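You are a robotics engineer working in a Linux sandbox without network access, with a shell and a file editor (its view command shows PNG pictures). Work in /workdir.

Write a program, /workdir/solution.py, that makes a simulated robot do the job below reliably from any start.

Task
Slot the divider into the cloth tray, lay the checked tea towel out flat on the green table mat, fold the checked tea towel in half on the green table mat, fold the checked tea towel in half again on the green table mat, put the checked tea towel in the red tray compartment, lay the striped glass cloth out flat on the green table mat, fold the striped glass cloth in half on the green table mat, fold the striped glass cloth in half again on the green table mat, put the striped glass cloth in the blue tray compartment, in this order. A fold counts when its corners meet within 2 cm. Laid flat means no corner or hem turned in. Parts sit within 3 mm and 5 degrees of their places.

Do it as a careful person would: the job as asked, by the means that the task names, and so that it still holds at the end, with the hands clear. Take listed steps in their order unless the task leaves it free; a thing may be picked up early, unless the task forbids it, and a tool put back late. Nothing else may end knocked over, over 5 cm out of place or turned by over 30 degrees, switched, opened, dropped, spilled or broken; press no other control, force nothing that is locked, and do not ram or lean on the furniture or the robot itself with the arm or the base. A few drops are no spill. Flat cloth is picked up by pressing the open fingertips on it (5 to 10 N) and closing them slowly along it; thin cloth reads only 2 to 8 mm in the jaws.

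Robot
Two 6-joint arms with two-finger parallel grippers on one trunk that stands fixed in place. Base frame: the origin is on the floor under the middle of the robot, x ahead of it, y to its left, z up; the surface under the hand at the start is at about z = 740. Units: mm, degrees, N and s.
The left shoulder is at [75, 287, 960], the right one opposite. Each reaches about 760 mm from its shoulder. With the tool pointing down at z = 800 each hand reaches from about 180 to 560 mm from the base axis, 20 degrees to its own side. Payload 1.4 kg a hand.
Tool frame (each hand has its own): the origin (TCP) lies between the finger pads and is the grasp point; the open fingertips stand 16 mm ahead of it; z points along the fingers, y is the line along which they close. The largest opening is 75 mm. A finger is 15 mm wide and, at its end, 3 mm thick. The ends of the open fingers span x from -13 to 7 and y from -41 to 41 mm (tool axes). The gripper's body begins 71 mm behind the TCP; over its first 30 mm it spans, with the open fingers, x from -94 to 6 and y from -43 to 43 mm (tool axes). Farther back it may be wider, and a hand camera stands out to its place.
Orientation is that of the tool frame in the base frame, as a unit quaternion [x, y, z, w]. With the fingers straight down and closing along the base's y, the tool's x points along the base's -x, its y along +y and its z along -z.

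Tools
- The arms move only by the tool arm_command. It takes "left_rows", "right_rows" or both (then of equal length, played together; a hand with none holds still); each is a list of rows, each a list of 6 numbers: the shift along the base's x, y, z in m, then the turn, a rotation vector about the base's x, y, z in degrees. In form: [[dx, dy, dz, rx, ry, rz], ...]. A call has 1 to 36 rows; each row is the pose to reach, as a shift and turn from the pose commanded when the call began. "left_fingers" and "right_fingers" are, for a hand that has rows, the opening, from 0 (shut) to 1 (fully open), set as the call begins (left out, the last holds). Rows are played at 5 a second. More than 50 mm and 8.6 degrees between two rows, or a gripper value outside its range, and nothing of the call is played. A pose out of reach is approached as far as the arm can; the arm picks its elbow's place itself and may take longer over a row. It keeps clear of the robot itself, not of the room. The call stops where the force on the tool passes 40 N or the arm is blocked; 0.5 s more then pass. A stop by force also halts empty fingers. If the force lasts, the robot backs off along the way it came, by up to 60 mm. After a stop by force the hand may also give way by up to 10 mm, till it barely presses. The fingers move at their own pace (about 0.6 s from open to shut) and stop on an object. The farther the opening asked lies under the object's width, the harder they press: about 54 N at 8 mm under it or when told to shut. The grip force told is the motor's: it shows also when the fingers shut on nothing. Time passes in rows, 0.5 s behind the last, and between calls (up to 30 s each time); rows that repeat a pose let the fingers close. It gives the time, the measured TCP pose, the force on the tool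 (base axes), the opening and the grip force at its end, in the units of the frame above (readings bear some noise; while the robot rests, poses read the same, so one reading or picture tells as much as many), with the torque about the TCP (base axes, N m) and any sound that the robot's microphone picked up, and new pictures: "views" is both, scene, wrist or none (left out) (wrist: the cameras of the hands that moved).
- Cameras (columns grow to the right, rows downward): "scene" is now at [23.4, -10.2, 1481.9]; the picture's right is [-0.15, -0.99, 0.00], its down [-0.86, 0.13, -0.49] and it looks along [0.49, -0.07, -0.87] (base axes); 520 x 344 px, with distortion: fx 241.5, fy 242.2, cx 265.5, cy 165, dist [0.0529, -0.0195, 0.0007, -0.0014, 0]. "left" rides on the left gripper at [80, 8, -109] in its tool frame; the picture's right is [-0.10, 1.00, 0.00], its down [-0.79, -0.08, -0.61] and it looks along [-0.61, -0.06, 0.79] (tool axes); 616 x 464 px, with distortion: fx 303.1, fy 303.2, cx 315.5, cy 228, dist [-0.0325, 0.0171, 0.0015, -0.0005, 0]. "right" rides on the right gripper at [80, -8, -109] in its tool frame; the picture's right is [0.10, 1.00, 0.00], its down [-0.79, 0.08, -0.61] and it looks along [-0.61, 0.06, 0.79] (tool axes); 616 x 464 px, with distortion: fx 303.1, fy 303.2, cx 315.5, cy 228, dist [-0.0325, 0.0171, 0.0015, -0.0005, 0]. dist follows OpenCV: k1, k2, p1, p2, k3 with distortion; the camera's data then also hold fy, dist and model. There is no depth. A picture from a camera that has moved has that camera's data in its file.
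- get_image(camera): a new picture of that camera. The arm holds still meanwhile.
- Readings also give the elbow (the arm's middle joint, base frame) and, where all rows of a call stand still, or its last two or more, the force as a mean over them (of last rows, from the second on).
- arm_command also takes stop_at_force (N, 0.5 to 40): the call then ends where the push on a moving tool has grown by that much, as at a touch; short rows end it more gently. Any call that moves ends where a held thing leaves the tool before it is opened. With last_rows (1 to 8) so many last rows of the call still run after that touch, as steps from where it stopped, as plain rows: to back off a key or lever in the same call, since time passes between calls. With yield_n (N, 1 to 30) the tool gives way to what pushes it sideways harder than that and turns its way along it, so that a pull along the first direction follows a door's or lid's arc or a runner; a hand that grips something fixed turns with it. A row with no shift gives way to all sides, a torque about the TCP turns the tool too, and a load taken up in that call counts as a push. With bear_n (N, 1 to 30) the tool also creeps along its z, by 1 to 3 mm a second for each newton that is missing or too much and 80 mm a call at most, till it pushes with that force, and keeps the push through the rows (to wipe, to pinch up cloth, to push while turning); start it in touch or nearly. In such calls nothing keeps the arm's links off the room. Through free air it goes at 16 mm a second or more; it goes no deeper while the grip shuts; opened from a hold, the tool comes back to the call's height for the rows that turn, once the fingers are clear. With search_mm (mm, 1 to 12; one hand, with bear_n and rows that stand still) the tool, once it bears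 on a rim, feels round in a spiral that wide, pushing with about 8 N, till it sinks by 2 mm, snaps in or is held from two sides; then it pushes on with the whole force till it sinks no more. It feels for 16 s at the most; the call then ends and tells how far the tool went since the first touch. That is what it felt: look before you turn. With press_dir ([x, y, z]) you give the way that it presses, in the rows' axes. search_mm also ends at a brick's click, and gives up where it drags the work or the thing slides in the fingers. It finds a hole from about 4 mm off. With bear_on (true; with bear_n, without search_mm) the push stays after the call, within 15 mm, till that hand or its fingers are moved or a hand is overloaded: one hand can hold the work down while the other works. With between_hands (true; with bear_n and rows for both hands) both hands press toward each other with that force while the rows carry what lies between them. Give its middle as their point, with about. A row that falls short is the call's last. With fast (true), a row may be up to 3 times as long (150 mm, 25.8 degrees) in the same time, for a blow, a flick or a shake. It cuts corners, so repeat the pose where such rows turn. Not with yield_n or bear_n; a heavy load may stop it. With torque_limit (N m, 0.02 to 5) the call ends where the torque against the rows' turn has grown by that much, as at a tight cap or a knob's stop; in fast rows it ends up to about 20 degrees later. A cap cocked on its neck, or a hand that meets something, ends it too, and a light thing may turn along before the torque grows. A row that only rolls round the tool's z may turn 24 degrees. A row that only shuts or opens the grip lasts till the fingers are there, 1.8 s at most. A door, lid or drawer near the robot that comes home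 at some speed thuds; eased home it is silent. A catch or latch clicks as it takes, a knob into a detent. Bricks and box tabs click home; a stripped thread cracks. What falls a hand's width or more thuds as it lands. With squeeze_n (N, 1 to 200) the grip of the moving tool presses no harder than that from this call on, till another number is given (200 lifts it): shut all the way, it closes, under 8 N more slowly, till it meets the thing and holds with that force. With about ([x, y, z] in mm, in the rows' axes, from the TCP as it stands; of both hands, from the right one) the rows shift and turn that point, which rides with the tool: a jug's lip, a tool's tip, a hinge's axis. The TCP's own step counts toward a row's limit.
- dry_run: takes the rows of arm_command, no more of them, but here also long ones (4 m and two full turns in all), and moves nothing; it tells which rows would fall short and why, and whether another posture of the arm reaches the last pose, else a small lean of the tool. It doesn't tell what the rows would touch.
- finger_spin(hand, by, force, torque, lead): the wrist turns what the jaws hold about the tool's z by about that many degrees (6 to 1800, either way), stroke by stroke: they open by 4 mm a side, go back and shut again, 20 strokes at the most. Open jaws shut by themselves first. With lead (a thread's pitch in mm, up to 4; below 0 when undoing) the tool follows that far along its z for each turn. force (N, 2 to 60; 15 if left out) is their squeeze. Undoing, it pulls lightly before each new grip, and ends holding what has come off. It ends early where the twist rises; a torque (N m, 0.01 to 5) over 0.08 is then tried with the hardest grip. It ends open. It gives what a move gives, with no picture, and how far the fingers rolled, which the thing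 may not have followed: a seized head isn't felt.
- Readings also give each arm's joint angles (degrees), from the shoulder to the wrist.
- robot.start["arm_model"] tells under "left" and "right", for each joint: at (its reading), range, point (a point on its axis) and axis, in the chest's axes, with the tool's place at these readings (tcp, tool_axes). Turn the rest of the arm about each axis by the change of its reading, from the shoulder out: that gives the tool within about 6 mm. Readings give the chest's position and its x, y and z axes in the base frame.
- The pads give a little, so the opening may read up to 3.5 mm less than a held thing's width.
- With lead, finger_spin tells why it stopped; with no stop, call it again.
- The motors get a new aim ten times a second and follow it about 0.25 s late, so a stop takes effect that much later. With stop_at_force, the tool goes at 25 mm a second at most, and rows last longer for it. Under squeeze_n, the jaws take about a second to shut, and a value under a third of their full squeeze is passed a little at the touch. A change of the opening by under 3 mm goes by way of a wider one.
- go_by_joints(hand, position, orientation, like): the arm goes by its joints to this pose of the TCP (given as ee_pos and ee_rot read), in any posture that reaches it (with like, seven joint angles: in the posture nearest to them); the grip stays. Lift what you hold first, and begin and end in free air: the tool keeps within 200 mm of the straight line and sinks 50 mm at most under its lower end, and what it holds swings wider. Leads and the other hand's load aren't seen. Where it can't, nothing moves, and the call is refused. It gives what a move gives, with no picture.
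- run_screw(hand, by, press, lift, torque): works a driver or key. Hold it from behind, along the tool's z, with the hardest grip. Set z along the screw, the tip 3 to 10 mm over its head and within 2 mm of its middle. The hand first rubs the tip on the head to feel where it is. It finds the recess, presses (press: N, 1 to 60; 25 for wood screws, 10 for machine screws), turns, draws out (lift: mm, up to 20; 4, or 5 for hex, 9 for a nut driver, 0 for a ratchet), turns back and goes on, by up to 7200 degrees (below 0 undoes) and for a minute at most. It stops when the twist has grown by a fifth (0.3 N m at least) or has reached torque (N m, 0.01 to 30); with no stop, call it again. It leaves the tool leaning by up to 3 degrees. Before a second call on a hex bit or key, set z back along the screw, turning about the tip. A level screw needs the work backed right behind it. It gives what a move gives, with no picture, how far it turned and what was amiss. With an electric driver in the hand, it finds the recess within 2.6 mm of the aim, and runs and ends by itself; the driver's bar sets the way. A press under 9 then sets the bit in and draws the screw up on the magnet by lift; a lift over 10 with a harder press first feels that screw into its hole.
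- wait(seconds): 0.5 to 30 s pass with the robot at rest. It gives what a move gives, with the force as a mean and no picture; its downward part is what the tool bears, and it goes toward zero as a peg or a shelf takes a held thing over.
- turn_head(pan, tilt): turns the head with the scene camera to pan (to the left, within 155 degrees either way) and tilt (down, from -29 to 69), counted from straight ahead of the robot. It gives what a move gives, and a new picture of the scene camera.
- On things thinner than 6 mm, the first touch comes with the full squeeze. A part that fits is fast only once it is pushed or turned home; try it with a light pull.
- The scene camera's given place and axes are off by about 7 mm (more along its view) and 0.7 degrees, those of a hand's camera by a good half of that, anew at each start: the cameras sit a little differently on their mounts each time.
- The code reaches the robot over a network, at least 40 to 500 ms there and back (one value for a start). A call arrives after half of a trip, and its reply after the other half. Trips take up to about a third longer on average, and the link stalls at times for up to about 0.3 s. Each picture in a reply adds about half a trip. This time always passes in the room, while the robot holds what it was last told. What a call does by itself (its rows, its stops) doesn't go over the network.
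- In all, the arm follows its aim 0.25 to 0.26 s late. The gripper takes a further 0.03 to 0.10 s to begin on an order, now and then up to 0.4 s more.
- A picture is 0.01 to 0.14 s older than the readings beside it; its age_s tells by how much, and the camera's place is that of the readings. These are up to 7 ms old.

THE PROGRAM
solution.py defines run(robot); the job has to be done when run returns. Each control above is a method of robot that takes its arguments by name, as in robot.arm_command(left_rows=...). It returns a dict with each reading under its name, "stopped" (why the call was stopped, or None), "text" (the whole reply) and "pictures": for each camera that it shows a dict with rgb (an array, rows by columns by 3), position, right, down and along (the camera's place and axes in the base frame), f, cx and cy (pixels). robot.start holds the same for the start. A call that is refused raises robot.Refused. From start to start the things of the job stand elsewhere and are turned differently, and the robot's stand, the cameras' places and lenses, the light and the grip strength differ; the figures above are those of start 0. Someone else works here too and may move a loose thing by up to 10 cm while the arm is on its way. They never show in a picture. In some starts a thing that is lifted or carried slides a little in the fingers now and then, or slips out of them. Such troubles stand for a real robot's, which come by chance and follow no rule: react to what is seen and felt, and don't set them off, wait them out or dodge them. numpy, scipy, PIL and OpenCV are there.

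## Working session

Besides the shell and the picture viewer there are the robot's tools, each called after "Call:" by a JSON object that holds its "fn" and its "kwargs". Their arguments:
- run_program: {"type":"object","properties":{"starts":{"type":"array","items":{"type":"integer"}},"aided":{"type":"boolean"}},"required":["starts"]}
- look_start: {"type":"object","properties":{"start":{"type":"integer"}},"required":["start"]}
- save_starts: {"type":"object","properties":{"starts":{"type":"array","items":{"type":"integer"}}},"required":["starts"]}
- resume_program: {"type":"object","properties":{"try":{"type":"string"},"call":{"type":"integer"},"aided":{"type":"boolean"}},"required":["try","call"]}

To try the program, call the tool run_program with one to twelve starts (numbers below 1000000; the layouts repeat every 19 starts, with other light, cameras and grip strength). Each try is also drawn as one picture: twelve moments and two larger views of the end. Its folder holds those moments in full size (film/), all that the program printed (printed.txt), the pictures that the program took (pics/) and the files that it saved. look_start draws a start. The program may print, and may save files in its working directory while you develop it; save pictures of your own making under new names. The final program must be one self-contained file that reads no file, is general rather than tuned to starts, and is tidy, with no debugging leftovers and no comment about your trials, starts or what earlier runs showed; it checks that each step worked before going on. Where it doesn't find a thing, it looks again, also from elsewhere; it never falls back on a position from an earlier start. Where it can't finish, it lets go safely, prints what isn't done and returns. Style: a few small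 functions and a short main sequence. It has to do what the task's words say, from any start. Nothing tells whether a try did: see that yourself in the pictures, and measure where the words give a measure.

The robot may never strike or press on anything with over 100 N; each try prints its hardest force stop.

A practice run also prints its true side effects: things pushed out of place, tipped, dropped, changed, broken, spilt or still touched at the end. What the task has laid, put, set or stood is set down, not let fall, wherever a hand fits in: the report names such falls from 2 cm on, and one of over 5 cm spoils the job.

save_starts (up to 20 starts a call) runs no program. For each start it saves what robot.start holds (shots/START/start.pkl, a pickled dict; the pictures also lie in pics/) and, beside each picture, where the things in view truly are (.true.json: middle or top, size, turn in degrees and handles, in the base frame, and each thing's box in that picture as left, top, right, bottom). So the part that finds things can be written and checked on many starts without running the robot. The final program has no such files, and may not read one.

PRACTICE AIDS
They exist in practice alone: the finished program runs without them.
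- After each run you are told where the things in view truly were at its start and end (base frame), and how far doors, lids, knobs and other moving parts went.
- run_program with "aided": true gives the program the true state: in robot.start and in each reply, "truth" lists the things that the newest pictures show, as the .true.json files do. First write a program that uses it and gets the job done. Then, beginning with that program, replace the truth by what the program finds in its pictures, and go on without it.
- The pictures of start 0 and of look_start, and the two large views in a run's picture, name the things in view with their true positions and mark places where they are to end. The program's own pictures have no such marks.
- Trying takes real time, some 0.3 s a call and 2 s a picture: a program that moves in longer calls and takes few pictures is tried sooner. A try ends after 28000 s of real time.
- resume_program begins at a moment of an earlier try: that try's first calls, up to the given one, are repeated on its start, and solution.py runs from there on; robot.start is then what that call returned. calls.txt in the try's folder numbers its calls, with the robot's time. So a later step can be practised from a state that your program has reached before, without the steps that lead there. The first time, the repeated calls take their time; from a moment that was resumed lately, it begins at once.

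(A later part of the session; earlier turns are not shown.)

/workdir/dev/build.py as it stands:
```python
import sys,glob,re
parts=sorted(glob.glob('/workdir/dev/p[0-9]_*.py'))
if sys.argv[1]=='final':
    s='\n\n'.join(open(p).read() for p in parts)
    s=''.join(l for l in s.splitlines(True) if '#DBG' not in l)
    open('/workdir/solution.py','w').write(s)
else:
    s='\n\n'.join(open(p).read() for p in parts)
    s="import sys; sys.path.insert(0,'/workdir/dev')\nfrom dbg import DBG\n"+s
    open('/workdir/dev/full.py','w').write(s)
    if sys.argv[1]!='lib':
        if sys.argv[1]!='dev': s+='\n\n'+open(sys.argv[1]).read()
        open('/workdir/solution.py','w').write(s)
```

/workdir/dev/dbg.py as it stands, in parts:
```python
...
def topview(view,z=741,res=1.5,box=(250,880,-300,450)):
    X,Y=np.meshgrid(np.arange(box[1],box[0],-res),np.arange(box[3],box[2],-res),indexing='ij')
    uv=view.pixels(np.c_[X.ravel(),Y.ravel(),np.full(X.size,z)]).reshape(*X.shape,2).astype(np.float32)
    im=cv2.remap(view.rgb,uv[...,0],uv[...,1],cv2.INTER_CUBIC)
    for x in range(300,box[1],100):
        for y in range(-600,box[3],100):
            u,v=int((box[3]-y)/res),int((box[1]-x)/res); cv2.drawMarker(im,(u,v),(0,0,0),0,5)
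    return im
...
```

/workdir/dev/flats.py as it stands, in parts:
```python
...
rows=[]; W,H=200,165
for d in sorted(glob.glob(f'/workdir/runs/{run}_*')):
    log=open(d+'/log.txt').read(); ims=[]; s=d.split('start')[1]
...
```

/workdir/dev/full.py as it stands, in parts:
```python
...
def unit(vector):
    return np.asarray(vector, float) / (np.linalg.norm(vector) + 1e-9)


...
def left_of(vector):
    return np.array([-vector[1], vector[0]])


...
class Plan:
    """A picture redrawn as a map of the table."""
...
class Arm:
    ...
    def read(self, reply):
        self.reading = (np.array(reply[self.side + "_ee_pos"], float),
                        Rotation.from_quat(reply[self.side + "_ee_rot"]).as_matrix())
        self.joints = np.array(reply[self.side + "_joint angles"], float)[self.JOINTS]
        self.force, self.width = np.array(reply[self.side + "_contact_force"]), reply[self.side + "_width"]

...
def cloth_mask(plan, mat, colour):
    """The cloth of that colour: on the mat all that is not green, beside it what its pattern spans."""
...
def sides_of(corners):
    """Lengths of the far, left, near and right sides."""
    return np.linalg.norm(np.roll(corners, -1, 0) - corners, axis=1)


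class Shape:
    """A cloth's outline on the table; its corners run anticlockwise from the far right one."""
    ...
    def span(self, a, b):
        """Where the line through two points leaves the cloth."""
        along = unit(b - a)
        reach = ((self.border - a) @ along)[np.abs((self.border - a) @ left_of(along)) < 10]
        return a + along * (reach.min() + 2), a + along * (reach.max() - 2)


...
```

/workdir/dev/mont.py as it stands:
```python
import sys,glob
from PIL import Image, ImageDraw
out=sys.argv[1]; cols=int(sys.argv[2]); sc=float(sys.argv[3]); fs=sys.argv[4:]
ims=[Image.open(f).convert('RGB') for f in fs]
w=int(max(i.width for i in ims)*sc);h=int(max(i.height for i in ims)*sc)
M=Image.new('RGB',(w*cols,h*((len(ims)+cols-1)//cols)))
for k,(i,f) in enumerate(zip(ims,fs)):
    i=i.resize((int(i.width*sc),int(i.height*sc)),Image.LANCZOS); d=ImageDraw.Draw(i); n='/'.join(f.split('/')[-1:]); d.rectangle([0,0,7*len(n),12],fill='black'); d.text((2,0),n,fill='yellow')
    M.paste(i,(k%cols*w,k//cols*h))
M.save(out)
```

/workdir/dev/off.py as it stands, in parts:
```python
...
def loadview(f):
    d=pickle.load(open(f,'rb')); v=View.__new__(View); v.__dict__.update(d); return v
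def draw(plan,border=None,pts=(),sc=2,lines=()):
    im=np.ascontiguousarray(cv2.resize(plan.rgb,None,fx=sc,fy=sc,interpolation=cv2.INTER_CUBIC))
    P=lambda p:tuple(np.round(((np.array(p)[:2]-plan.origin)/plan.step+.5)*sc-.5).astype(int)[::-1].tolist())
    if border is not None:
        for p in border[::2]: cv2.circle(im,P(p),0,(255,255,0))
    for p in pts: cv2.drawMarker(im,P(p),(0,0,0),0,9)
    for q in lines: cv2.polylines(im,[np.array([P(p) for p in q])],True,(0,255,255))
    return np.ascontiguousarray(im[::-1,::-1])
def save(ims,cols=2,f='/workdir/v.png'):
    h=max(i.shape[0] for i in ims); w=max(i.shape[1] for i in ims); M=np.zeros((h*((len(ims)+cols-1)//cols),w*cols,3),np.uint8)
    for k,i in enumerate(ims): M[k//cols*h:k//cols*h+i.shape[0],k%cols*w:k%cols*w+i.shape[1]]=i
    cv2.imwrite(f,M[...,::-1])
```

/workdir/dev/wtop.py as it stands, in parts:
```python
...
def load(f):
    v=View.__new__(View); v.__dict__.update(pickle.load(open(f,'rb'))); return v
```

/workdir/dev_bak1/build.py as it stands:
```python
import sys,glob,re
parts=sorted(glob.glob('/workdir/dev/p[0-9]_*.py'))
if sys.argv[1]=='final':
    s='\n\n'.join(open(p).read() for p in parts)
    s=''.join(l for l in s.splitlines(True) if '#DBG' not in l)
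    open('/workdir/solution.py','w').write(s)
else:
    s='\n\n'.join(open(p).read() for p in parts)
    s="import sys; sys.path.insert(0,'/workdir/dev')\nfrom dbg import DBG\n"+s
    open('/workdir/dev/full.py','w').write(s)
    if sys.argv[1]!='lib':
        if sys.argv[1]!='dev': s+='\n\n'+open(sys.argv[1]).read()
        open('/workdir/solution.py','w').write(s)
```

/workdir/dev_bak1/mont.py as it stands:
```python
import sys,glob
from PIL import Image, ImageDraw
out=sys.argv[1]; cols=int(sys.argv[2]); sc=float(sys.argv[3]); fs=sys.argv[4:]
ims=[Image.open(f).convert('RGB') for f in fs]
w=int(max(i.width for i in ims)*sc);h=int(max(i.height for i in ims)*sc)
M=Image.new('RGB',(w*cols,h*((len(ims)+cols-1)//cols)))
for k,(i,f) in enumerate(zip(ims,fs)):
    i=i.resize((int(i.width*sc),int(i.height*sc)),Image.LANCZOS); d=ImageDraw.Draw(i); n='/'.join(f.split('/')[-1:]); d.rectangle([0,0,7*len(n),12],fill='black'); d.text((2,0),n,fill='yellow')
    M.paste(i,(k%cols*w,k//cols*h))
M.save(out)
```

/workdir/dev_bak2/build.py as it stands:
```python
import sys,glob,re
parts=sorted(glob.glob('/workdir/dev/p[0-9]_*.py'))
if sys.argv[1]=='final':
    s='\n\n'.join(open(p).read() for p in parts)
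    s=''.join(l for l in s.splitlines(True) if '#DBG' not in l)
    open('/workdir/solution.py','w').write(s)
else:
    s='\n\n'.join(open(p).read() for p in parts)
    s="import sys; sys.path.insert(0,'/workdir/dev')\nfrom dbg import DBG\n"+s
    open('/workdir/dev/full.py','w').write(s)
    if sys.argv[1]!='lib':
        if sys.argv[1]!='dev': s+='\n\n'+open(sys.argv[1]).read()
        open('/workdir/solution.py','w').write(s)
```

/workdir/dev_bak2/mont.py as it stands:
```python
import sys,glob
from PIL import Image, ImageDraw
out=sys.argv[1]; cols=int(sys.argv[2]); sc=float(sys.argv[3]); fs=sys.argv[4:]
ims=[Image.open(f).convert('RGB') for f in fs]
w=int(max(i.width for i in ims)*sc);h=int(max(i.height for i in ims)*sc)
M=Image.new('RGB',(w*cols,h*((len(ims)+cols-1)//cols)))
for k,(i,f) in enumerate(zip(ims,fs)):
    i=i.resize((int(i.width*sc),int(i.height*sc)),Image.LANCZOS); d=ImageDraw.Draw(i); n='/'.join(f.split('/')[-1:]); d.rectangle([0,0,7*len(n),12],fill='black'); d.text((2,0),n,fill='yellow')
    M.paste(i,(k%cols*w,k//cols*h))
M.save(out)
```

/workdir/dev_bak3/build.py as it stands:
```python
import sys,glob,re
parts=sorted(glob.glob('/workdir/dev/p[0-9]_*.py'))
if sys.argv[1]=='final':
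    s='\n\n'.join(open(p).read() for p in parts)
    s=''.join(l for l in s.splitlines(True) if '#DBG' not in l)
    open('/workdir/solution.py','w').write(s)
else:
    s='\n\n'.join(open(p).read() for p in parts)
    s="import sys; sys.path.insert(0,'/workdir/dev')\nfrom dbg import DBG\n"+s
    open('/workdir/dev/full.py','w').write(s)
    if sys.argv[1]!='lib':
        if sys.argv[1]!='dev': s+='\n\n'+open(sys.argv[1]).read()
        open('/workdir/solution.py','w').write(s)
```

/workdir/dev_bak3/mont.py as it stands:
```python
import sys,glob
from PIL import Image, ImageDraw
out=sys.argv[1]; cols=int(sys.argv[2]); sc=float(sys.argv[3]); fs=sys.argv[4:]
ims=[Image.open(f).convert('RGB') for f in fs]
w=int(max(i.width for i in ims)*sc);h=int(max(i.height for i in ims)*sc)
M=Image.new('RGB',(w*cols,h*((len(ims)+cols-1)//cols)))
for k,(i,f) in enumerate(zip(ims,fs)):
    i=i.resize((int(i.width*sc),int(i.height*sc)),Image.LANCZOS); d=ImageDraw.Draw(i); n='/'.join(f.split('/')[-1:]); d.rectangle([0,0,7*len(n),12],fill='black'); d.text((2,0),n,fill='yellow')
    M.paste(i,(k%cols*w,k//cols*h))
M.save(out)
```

View /workdir/v.png

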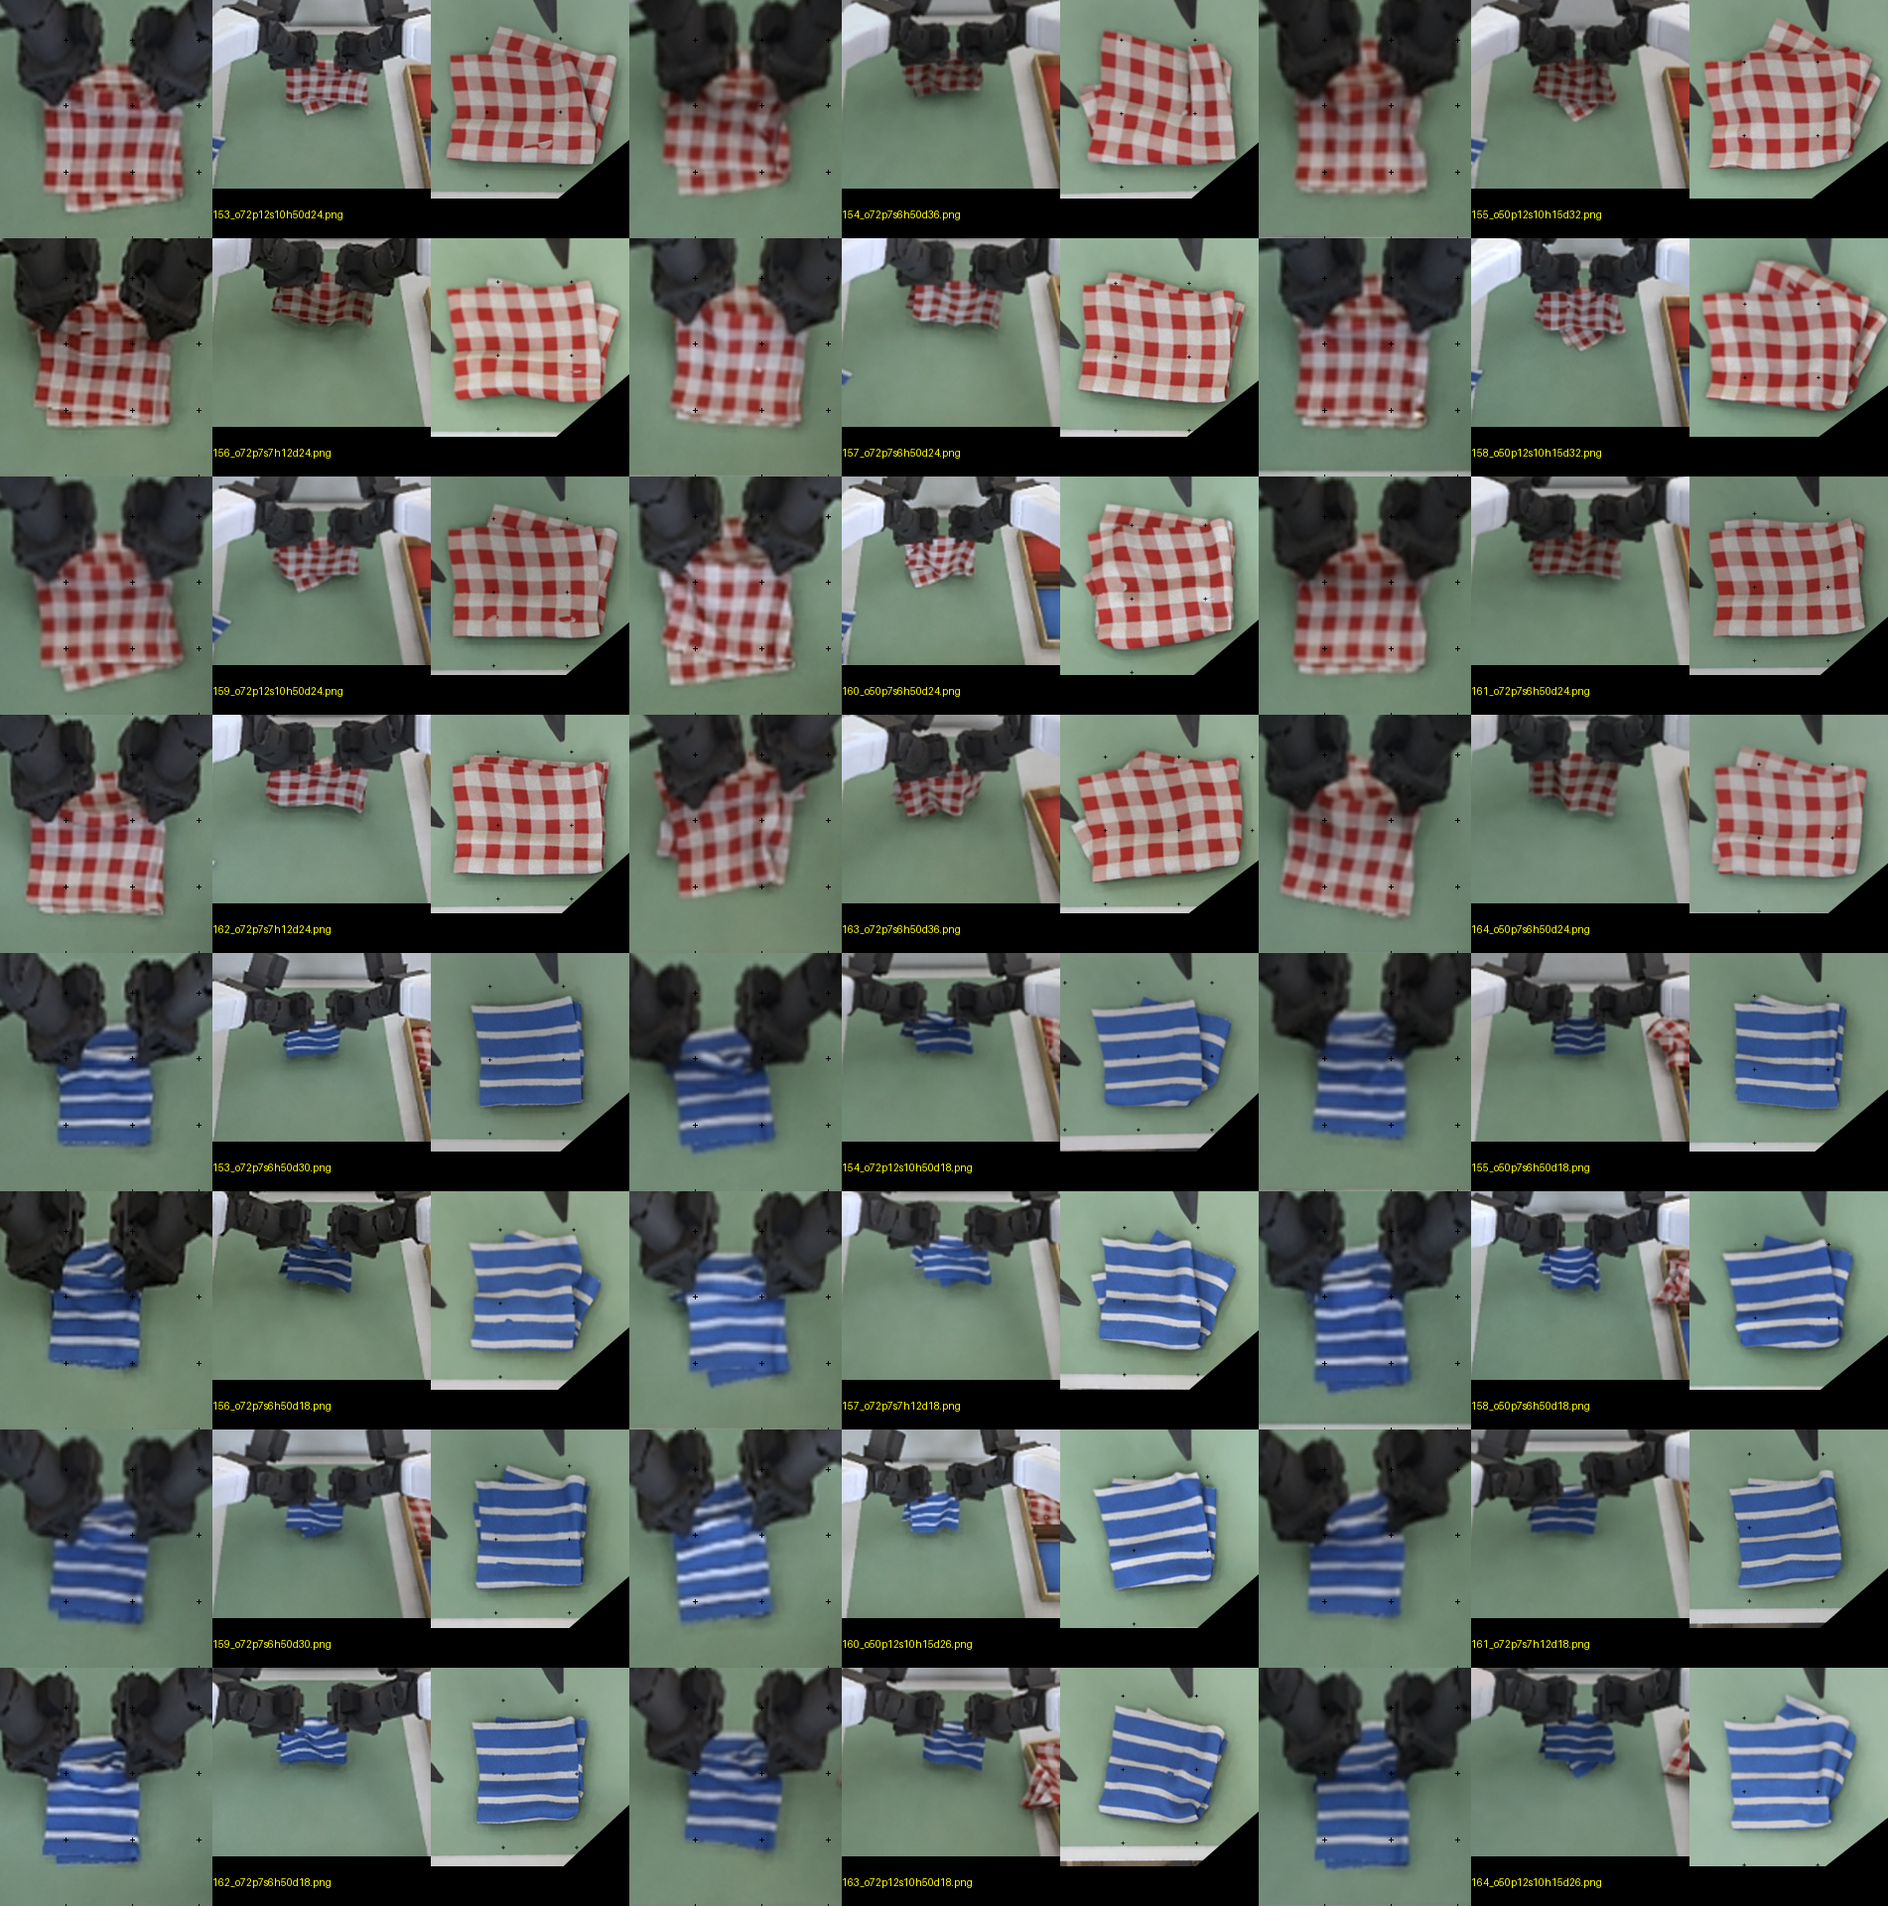

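```bash
cd /workdir; cat dev/wtop.py dev/off.py | head -40; sed -n '/MARK halfred/,/FOLD/p' runs/053_start141/log.txt | cut -c1-190
```

```text
import sys,glob,re,pickle; sys.path.insert(0,'/workdir/dev')
from full import *
import dbg
def load(f):
    v=View.__new__(View); v.__dict__.update(pickle.load(open(f,'rb'))); return v
import sys,pickle,glob,os; sys.path.insert(0,'/workdir/dev')
os.system('python3 /workdir/dev/build.py lib')
from full import *
def loadview(f):
    d=pickle.load(open(f,'rb')); v=View.__new__(View); v.__dict__.update(d); return v
def draw(plan,border=None,pts=(),sc=2,lines=()):
    im=np.ascontiguousarray(cv2.resize(plan.rgb,None,fx=sc,fy=sc,interpolation=cv2.INTER_CUBIC))
    P=lambda p:tuple(np.round(((np.array(p)[:2]-plan.origin)/plan.step+.5)*sc-.5).astype(int)[::-1].tolist())
    if border is not None:
        for p in border[::2]: cv2.circle(im,P(p),0,(255,255,0))
    for p in pts: cv2.drawMarker(im,P(p),(0,0,0),0,9)
    for q in lines: cv2.polylines(im,[np.array([P(p) for p in q])],True,(0,255,255))
    return np.ascontiguousarray(im[::-1,::-1])
def save(ims,cols=2,f='/workdir/v.png'):
    h=max(i.shape[0] for i in ims); w=max(i.shape[1] for i in ims); M=np.zeros((h*((len(ims)+cols-1)//cols),w*cols,3),np.uint8)
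    for k,i in enumerate(ims): M[k//cols*h:k//cols*h+i.shape[0],k%cols*w:k%cols*w+i.shape[1]]=i
    cv2.imwrite(f,M[...,::-1])
[150 305s] MARK halfred call 150 real 820
[151 309s]   . touch |l [501.5  17.3 785.8] e[ 0.6 -0.4  2.4] Fz2 w72.0 t0.3 |r [ 484.6 -136.5  785.9] e[-0.4 -1.6  2.4] Fz2 w71.6 t-0.1 
[152 311s]   . touch |l [501.2  18.  768.9] e[0.3 0.3 2.4] Fz-1 w72.0 t0.1 |r [ 485.2 -135.   769.1] e[ 0.2 -0.1  2.7] Fz2 w71.6 t-0.2 
[153 313s]   . touch |l [497.5  20.  759.9] e[-3.1  2.6 -0.6] Fz8 w72.0 t-0.5 |r [ 480.7 -137.4  760. ] e[-4.2 -2.6 -0.5] Fz7 w71.8 t0.7 
[154 320s]   . pinch.grip |l [499.1  18.7 759.9] e[-1.4  1.3 -0.5] Fz7 w5.7 t-0.2 |r [ 482.9 -135.9  759.7] e[-2.  -1.1 -0.7] Fz6 w12.5 t0.4 
[155 321s]   . pinch.grip |l [499.3  18.8 759.9] e[-1.2  1.4 -0.5] Fz7 w3.0 t-0.3 |r [ 483.5 -136.   760.1] e[-1.4 -1.2 -0.3] Fz6 w2.6 t0.2 
[158 327s]   . fold_crossways |l [606.1   9.9 895.2] e[-2.7 -0.5  0.1] Fz-1 w3.0 t27.7 |r [ 588.3 -148.3  894.5] e[-3.8  1.8 -0.7] Fz1 w2.6 t-28.1 
[162 335s]   . fold_crossways |l [369.2  29.1 765.3] e[ 2.  -2.5  2.9] Fz1 w3.0 t40.7 |r [ 354.  -119.3  764.9] e[2.8 1.7 2.6] Fz1 w2.9 t-40.7 
[163 336s]   . sweep_off |l [361.8  31.8 762.8] e[ 0.6 -0.4  0.4] Fz-0 w18.1 t40.6 |r [ 346.  -119.5  762.6] e[0.7 0.9 0.3] Fz0 w18.2 t-40.4 
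[164 338s]   . sweep_off |l [331.2  36.  783.7] e[-0.1  0.6 -0.7] Fz-4 w18.1 t40.4 |r [ 316.9 -116.4  784.7] e[1.5 0.9 0.3] Fz-2 w18.2 t-40.6 
[165 340s]   . sweep_off |l [324.6  37.1 821.6] e[-0.8  1.1 -0.7] Fz-4 w45.2 t40.3 |r [ 309.7 -116.5  821.6] e[ 0.3  0.1 -0.8] Fz-2 w44.9 t-40.5 
[166 344s]   . see.park |l [322.5 355.6 960. ] e[-1.6 -0.6 -0. ] Fz-1 w45.2 t0.1 |r [ 323.5 -356.6  960.6] e[-0.6 -0.4  0.6] Fz-1 w44.9 t-0.4 
[167 344s] FOLD quarter area 1.21 [10.  10.   3.8  3.8] out [21.8 20.2] [219.1 152.  199.9 151.8] [430.6 -57.2] -8.78
```

```bash
cd /workdir; python3 dev/build.py lib; python3 - <<'E'
exec(open('dev/wtop.py').read())
res={'red':[],'blue':[]}
for d in sorted(glob.glob('runs/05[38]_*')):
    L=open(d+'/log.txt').read().split('\n')
    hs=[k for k,l in enumerate(L) if 'FOLD half' in l]
    for col,k in zip(('red','blue'),hs):
        n=int(L[k][1:4]); h=load(f'{d}/v_{n:03d}_scene.pkl'); w=load(f'{d}/v_{n+2:03d}_left.pkl')
        out=[]
        for v in (h,w):
            p=Plan(v,step=1.,box=(280,720,-260,160)); s=Shape(p,cloth_mask(p,v.mat,col),v.mat); c=s.corners
            out.append(s)
        t=[l for l in L[k:k+14] if 'touch' in l][2]; P=[np.array(x.split(),float) for x in re.findall(r'\|. \[([^\]]*)\]',t)]
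        s=out[0]; al=unit(s.corners[[0,1]].mean(0)-s.corners[[2,3]].mean(0)); r=[]
        for pos,sg in zip(P,(1,-1)):
            tp=pos[:2]-sg*left_of(al)*(0.1 if col=='red' else 4.3)
            for s in out:
                inner=tp-sg*left_of(al)*15
                a,b=s.span(inner,inner+al); r+=[(tp-(a+b)/2)@al]
            r+=[np.linalg.norm(a-b)+4]
        res[col].append(r); print(d[-3:],col,np.round(r,1))
for c in res: print(c,np.mean(res[c],0),np.std(res[c],0))
E
```

```text
141 red [  5.3   4.8 327.   -6.2  -5.6 309.2]
142 red [-21.  -19.9 334.3  -4.1 -43.8 393.1]
142 blue [-13.1 -20.1 306.9   0.9 -51.1 387.1]
143 red [  3.9   3.9 329.   -5.2  -5.2 315. ]
144 red [ -5.3  -5.3 304.1  -7.1  -6.7 301.1]
145 red [-10.3  -9.8 328.3  -7.3  -7.3 314.1]
145 blue [  4.5 -41.8 386.7   1.9 -46.  383.5]
146 red [ -6.5  -6.4 313.   -8.9  -7.9 308.1]
146 blue [  6.   -6.7 323.3  -8.8 -59.8 391.3]
147 red [ 20.5  -5.3 376.4  -0.4  -0.8 304.6]
147 blue [  3.3 -43.5 385.6   2.    1.4 288.8]
148 red [ -7.6 -44.1 385.   -2.4  -1.4 310. ]
149 red [  3.9   4.5 319.4  -5.   -3.5 310. ]
149 blue [ -3.5  -4.  285.7   0.2 -55.2 393.3]
150 red [-10.6 -49.3 394.2  -2.8 -43.8 400.5]
150 blue [  1.5 -39.8 380.   -1.1 -44.7 394.3]
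151 red [ -8.6  -8.9 325.3 -10.  -10.8 310.3]
151 blue [ -6.3 -37.  346.4  -8.4 -10.4 290.4]
152 red [  1.5   2.  320.1  -6.6  -6.6 314. ]
152 blue [ -2.7 -30.3 344.2   0.2 -54.3 396.1]
153 red [  6.6  -2.4 351.   -1.1  -0.2 315. ]
153 blue [  1.8 -15.5 322.7  -1.  -60.2 398.3]
154 red [ -4.3  -3.6 346.7  -3.3  -2.3 321.7]
154 blue [  0.7  -0.6 285.5  -4.4 -60.3 395.6]
155 red [ -4.   -2.  311.   -6.4  -4.9 303.1]
155 blue [ -9.6 -53.7 377.3  -9.7 -12.  302.2]
156 red [  7.2   6.8 330.9  -5.3  -5.3 317.6]
156 blue [ -3.7 -47.2 379.2  -4.4  -5.4 289.3]
157 red [  3.8   4.2 322.   -7.7  -6.7 311. ]
157 blue [ -1.  -45.5 383.   -1.1 -48.1 384.1]
158 red [ -8.7  -8.3 319.6  -8.   -8.2 319.3]
158 blue [  1.  -45.4 373.2  -1.  -52.4 383.1]
159 red [  7.1   8.2 319.3  -3.9  -3.8 310.3]
159 blue [  1.6   2.  295.9  -9.  -60.8 394. ]
160 red [ -8.5  -8.4 326.1  -5.1  -7.1 315.4]
160 blue [ -0.9  -1.6 290.   -5.2 -54.  389.6]
161 red [  1.5   4.  312.4  -4.3  -2.7 301.1]
161 blue [ -1.6 -17.4 321.1  -1.5 -57.  399.9]
162 red [ -4.9  -4.4 312.1   1.3   1.3 303. ]
162 blue [ -0.  -54.5 397.9   6.  -49.2 396.9]
163 red [ -4.   -2.6 307.1  -0.7  -0.7 306.6]
163 blue [ -7.6 -55.1 376.   -7.9 -10.4 295. ]
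164 red [ -7.3 -47.4 389.    2.9   3.4 300.2]
164 blue [ -0.6 -44.3 376.6  -0.2 -52.2 392.1]
red [ -2.1  -7.9 333.5  -4.5  -7.5 317.3] [ 8.4 16.1 26.   3.2 11.4 24.7]
blue [ -1.5 -30.1 346.9  -2.6 -42.1 367.2] [ 4.6 19.5 38.2  4.3 20.7 43.1]
```

```bash
cd /workdir; python3 - <<'E'
exec(open('dev/off.py').read())
ims=[]
for d,n in (('053_start141',144),('053_start143',135),('058_start159',121)):
    L=open(f'runs/{d}/log.txt').read().split('\n'); n=int([l for l in L if 'FOLD half' in l][0][1:4])
    for f in (f'v_{n:03d}_scene',f'v_{n+2:03d}_left'):
        v=loadview(f'runs/{d}/{f}.pkl'); p=Plan(v,step=1.,box=(300,700,-210,90)); s=Shape(p,cloth_mask(p,v.mat,'red'),v.mat)
        ims.append(draw(p,s.border,s.corners,sc=1)); print(sides_of(s.corners))
save(ims,6)
E
```

```text
[188.3 308.6 206.5 300.1]
[188.5 290.3 215.8 310.5]
[189.5 310.6 193.4 307. ]
[193.6 292.5 216.3 312.9]
[209.9 302.1 212.6 308.2]
[210.4 288.6 214.9 308.8]
```

View /workdir/v.png

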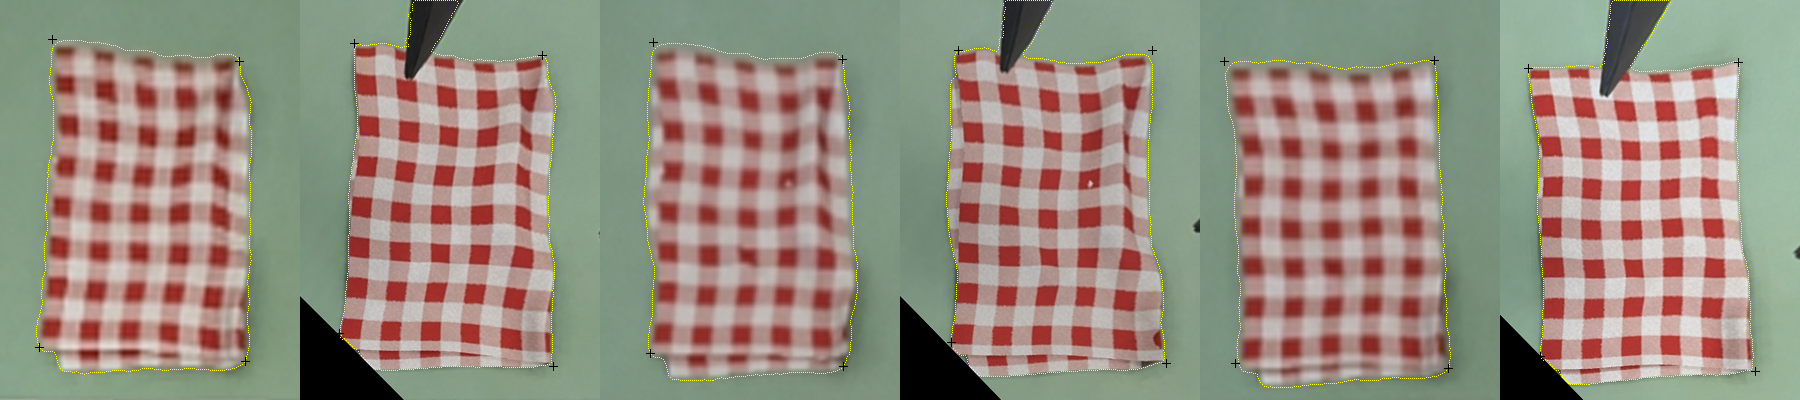

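```bash
cd /workdir; cat > dev/halves.py <<'E'
exec(open('/workdir/dev/wtop.py').read())
# halves.py run what cols
run,what,cols=sys.argv[1],sys.argv[2],int(sys.argv[3]); cells=[]
for d in sorted(glob.glob(f'/workdir/runs/{run}_*')):
    L=open(d+'/log.txt').read().split('\n'); tag=''; col='red'
    for l in L:
        if 'flat? blue' in l: col='blue'
        if 'SIDE' in l or 'TAG' in l: tag=re.split('SIDE|TAG',l)[1].strip()
        if 'FOLD '+what in l:
            n=int(l[1:4]); v=load(f'{d}/v_{n:03d}_scene.pkl'); c=np.array(re.findall(r'\[([^\]]*)\]',l)[-1].split(),float).astype(int)
            rx,ry=(175,125) if what=='half' else (105,125)
            im=np.ascontiguousarray(dbg.topview(v,z=743,res=1.3,box=(c[0]-rx,c[0]+rx,c[1]-ry,c[1]+ry))); cv2.putText(im,f'{d[-3:]} {tag}',(2,12),0,.42,(0,0,0)); cells.append(((col!='red',tag),im))
ims=[i for _,i in sorted(cells,key=lambda c:c[0])]; ims+=[ims[0]*0]*(-len(ims)%cols)
cv2.imwrite('/workdir/v.png',np.vstack([np.hstack(ims[k:k+cols]) for k in range(0,len(ims),cols)])[...,::-1])
E
python3 dev/halves.py 058 half 8
```

```text
(no output)
```

View /workdir/v.png

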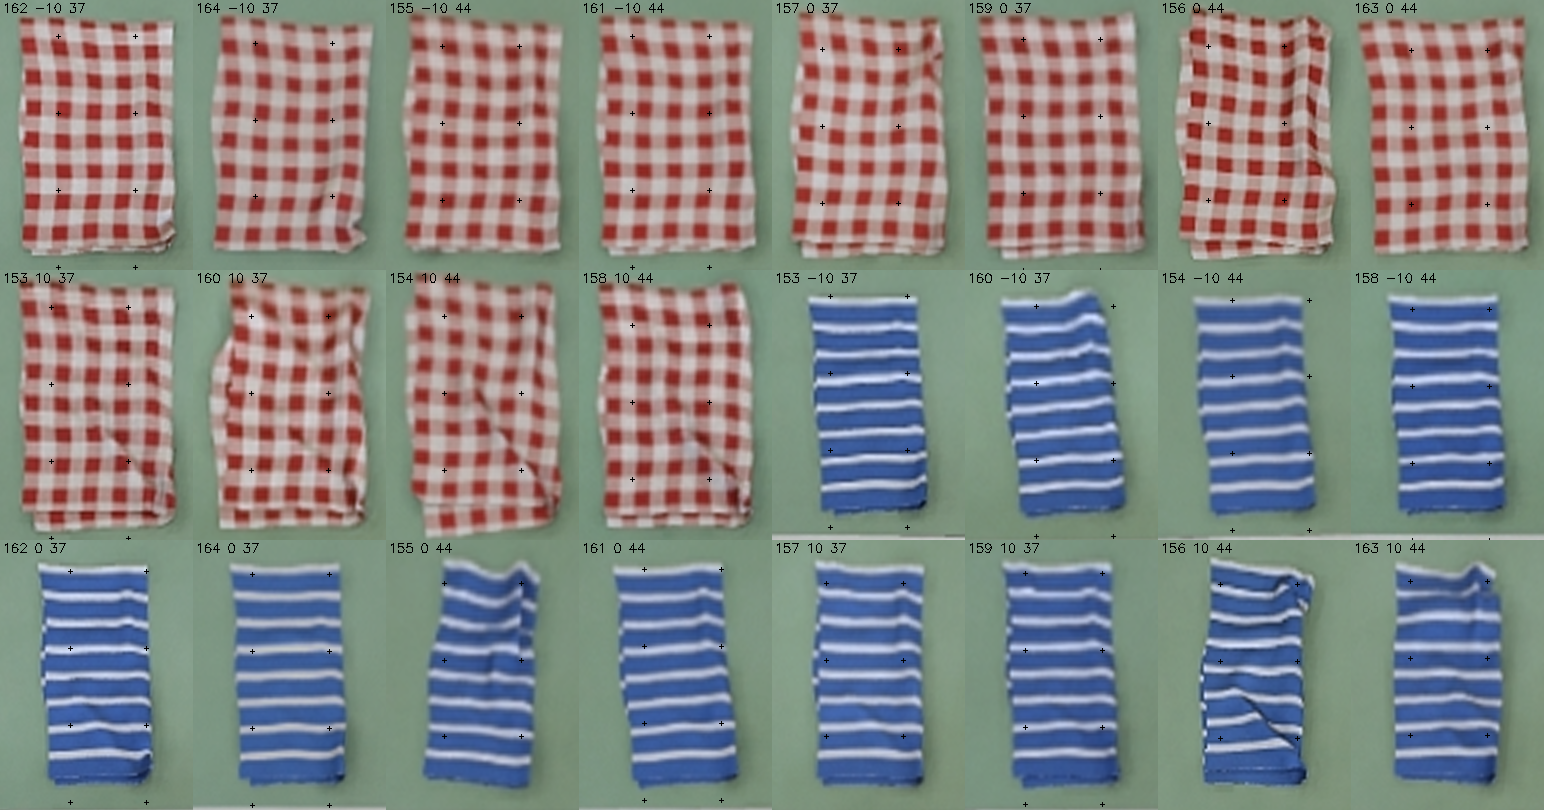

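```bash
cd /workdir; for s in 153 154 155 156 157 158 159 160 161 162 163 164; do echo -n "$s "; grep -E "draw_in" runs/058_start$s/log.txt | head -11 | sed -E 's/.*Fz(-?[0-9]+) w([0-9.]+) t(-?[0-9.]+) ?(.{0,20}).*/\2\4/' | tr '\n' ' '; echo; done; grep -E "slot|MISH|tray|held|divider" runs/058_start163/log.txt | grep -v '  \. ' | cut -c1-130 | head -60; python3 dev/mont.py v.png 3 1 runs/058_start164/x_*219_right.png runs/058_start164/x_243_right.png runs/058_start155/x_257_right.png
```

```text
153 39.0 32.1 23.5 15.4 8.7stopped in row 2 (ri 3.3 3.3 3.3 22.1 22.1 39.7 
154 40.1 29.7 22.0 16.1 7.4 3.2 3.2 3.2 22.1 22.1 39.3 
155 42.8 34.6 23.4 15.6 7.5 2.4 2.3 2.3 22.0 22.0 39.8 
156 38.0 32.2 21.5 16.2 7.7 2.5 2.2 2.2 22.3 22.3 37.6 
157 40.1 30.1 24.3 16.5 7.8 3.5 3.4 3.4 22.3 22.3 39.6 
158 37.5 30.3 23.4 13.6 7.3 2.4 2.4 2.4 22.2 22.2 39.6 
159 40.1 31.9 24.2 14.6 8.1 2.7 2.6 2.6 21.8 21.8 39.6 
160 40.0 31.8 23.9 14.6 7.8stopped in row 2 (ri 3.1 3.1 3.1 22.2 22.2 40.0 
161 39.8 32.0 23.1 15.1 7.3stopped in row 2 (ri 3.0 3.0 3.0 22.0 22.0 40.0 
162 39.7 31.6 26.8 18.5 7.1 2.7 2.4 2.4 21.7 21.6 40.2 
163 40.5 32.1 23.3 15.0 6.8 3.2 3.0 3.0 21.9 21.9 40.1 
164 40.1 32.2 24.3 16.0 8.3 2.1 2.1 2.1 22.0 22.0 40.1 
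[54 68s] tray [ 510.4 -409.   745.9] [ 0.  -0.  -0.4] 0.22
[55 68s] divider [ 487.8 -254.6  766. ] 1.94 [0. 0.] 0.16 82
[57 74s] divider [ 488.1 -255.9  766. ] 1.93 [0. 0.] 0.14 136
[59 76s] divider [ 488.4 -255.9  766. ] 2.42 [0. 0.] 0.44 158
[63 85s] slot [14. 32. 48.  6.  0.] [10.5 30.8 47.3  5.1  0.3]
[64 85s] divider [ 544.4 -416.6  828.4] -90.02 [ 5.1 -0.5] 2.96 221
[64 85s] tray [ 509.8 -415.4  743.8] [-0.8  1.  -0.5] 0.26
[64 85s] held [0. 0. 0.] [-0.  0. -0.]
[65 87s] slot [ 9.  0. 46.  6.  0.] [ 4.9 -2.  40.2  5.2  0.2]
[66 92s] slot [ 9.  0. 20.  6.  0.] [ 7.   2.9 32.6  5.4  0. ]
[67 96s] slot [13.  0. 20.  6.  0.] [ 8.7  1.8 32.6  5.3  0.1]
[68 101s] slot [24.  0. 20.  6.  0.] [24.2  0.7 22.4  6.7 -0. ]
[69 104s] slot [-8.  0. 20.  6.  0.] [ 5.3  1.4 18.8  7.4 -1. ]
[70 109s] slot [-5.  0. 20.  6.  0.] [ 5.7  1.6 19.2  7.3 -0.6]
[71 114s] slot [-5.  0. 20.  6.  0.] [ 1.1 -1.5 19.   7.3  0. ]
[72 119s] slot [-7.  0. 14.  0.  0.] [-3.  -0.9 15.3  1.7  0.2]
[73 121s] slot [ 0.  0. -7.  0.  0.] [-2.8 -0.9 10.6  1.5  0.4]
[74 121s] MISHAP insert_divider the divider does not go down
[76 124s] slot [14. 32. 48.  6.  0.] [13.7 29.8 47.2  5.2  0. ]
[77 124s] divider [ 542.8 -422.4  829.1] -90.24 [ 5.1 -0.3] 2.4 234
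[77 124s] tray [ 510.5 -413.5  743.9] [-0.8  1.1 -0.3] 0.26
[77 124s] held [ 2.1  2.6 -0.8] [0.  0.  0.2]
[78 126s] slot [ 9.  0. 46.  6.  0.] [ 7.  -1.3 41.4  5.2 -0. ]
[79 131s] slot [ 9.  0. 20.  6.  0.] [ 7.  -2.2 15.1  5.4 -0.1]
[80 134s] slot [-8.  0. 20.  6.  0.] [-1.8 -0.6 17.5  6.5 -0.3]
[81 139s] slot [-7.  0. 14.  0.  0.] [-2.4  0.1 12.3  1.   0.1]
[82 141s] slot [ 0.  0. -7.  0.  0.] [-0.2  0.5 10.2  1.1 -0.1]
[83 141s] MISHAP insert_divider the divider does not go down
[85 144s] slot [14. 32. 48.  6.  0.] [11.7 29.4 46.1  5.3  0.2]
[86 144s] divider [ 542.5 -419.9  828.7] -90.29 [ 5.3 -0.7] 3.24 221
[86 144s] tray [ 510.6 -413.2  743.8] [-0.8  1.  -0.4] 0.25
[86 144s] held [0. 0. 0.] [ 0. -0.  0.]
[87 147s] slot [ 9.  0. 46.  6.  0.] [ 6.3 -2.2 41.2  5.2 -0.1]
[88 151s] slot [ 9.  0. 20.  6.  0.] [ 5.9 -4.  15.6  5.3 -0.1]
[89 155s] slot [-8.  0. 20.  6.  0.] [-3.8 -1.4 17.8  5.9 -0.1]
[90 159s] slot [-7.  0. 14.  0.  0.] [-3.7 -1.4 12.9  0.8  0.4]
[91 161s] slot [ 0.  0. -7.  0.  0.] [-2.2 -1.5 11.1  0.9  0.3]
[92 161s] MISHAP insert_divider the divider does not go down
[97 171s] tray [ 468.  -401.   742.5] [-0.1  0.2 10.2] 0.11
[97 171s] divider [ 468.1 -400.9  777.3] -79.73 [ 9.9 -0.2] 9.78 208
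[99 175s] tray [ 468.8 -397.8  745.6] [ 0.1  0.1 10.4] 0.24
[100 175s] divider [ 498.9 -247.   766. ] 5.1 [0. 0.] 0.12 63
[102 180s] divider [ 499.9 -251.7  766. ] 4.67 [0. 0.] 0.5 219
[104 182s] divider [ 500.  -253.1  766. ] 4.28 [0. 0.] 0.73 219
[108 191s] slot [14. 32. 48.  6.  0.] [ 9.2 28.7 46.2  5.3  0.4]
[109 191s] divider [ 500.9 -397.9  826.6] -79.11 [ 5.3 -0.5] 2.02 207
[109 191s] tray [ 469.4 -403.3  743.9] [-0.7  0.9 10. ] 0.21
[109 191s] held [-0.7  1.9 -2. ] [0.  0.  0.2]
[110 193s] slot [ 9.  0. 46.  6.  0.] [ 3.7 -2.9 41.8  4.7  0.3]
[111 198s] slot [ 9.  0. 20.  6.  0.] [ 3.7 -0.3 17.   4.9  0. ]
[112 201s] slot [-8.  0. 20.  6.  0.] [-1.5  0.1 17.4  6.6 -0.5]
[113 206s] slot [-7.  0. 14.  0.  0.] [-2.5  0.8 13.   1.1  0.1]
[114 208s] slot [ 0.  0. -7.  0.  0.] [-0.9  0.5  1.3 -0.1  0.1]
[119 214s] tray [ 468.8 -403.   742. ] [-0.   0.2 10. ] 0.22
[119 214s] divider [ 468.9 -403.   766.6] -80.03 [ 0.1 -0.2] 1.73 193
[259 535s] tray [ 469.9 -399.2  745.6] [ 0.2 -0.  10.1] 0.34
[425 895s] tray [ 469.9 -400.1  745.6] [ 0.2 -0.1  9.7] 0.24
```

View /workdir/v.png

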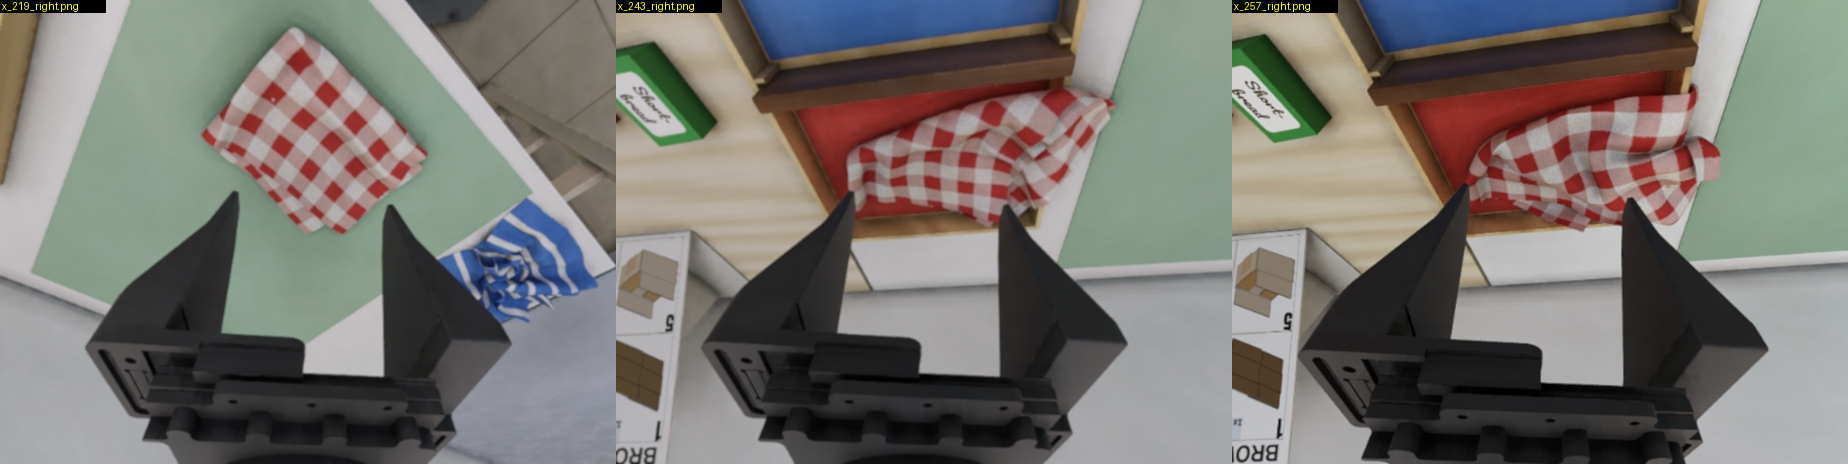

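```bash
cd /workdir; sed -n '/^\[72 /,/^\[74 /p;/^\[90 /,/^\[97 /p' runs/058_start163/log.txt | grep '  \. ' | cut -c1-150; python3 dev/mont.py v.png 3 1 runs/058_start163/x_{064_box,074_right,083_right,077_box,097_right,115_right}.png
```

```text
[72 119s]   . insert_divider |r [ 510.9 -348.1  804.7] e[-0.5 -2.6  3. ] Fz1 w13.4 t-1.1 
[73 121s]   . insert_divider |r [ 510.8 -348.5  799.9] e[-0.2  4.3 19. ] Fz7 w13.4 t-0.9 
[90 159s]   . insert_divider |r [ 511.3 -346.1  801.5] e[-0.8 -2.6 -0.3] Fz-0 w13.4 t-1.4 
[91 161s]   . insert_divider |r [ 510.8 -347.5  799.9] e[-0.8  3.2 18.9] Fz8 w13.4 t-1.1 
[93 167s]   . slot_divider |r [ 433.1 -253.   793.4] e[ 6.6  5.5 10.4] Fz4 w13.4 t1.1 
[94 168s]   . slot_divider.grip |r [ 424.9 -255.9  784.6] e[-1.6  2.6  1.6] Fz0 w34.4 t0.3 
[95 169s]   . slot_divider |r [ 424.  -257.   840.1] e[-2.5  1.5 -2.9] Fz-1 w34.4 t0.2 
[96 171s]   . divider_is_seated |r [ 469.3 -410.4  878.9] e[-1.  -1.4 -1.1] Fz0 w34.4 t-0.1 
```

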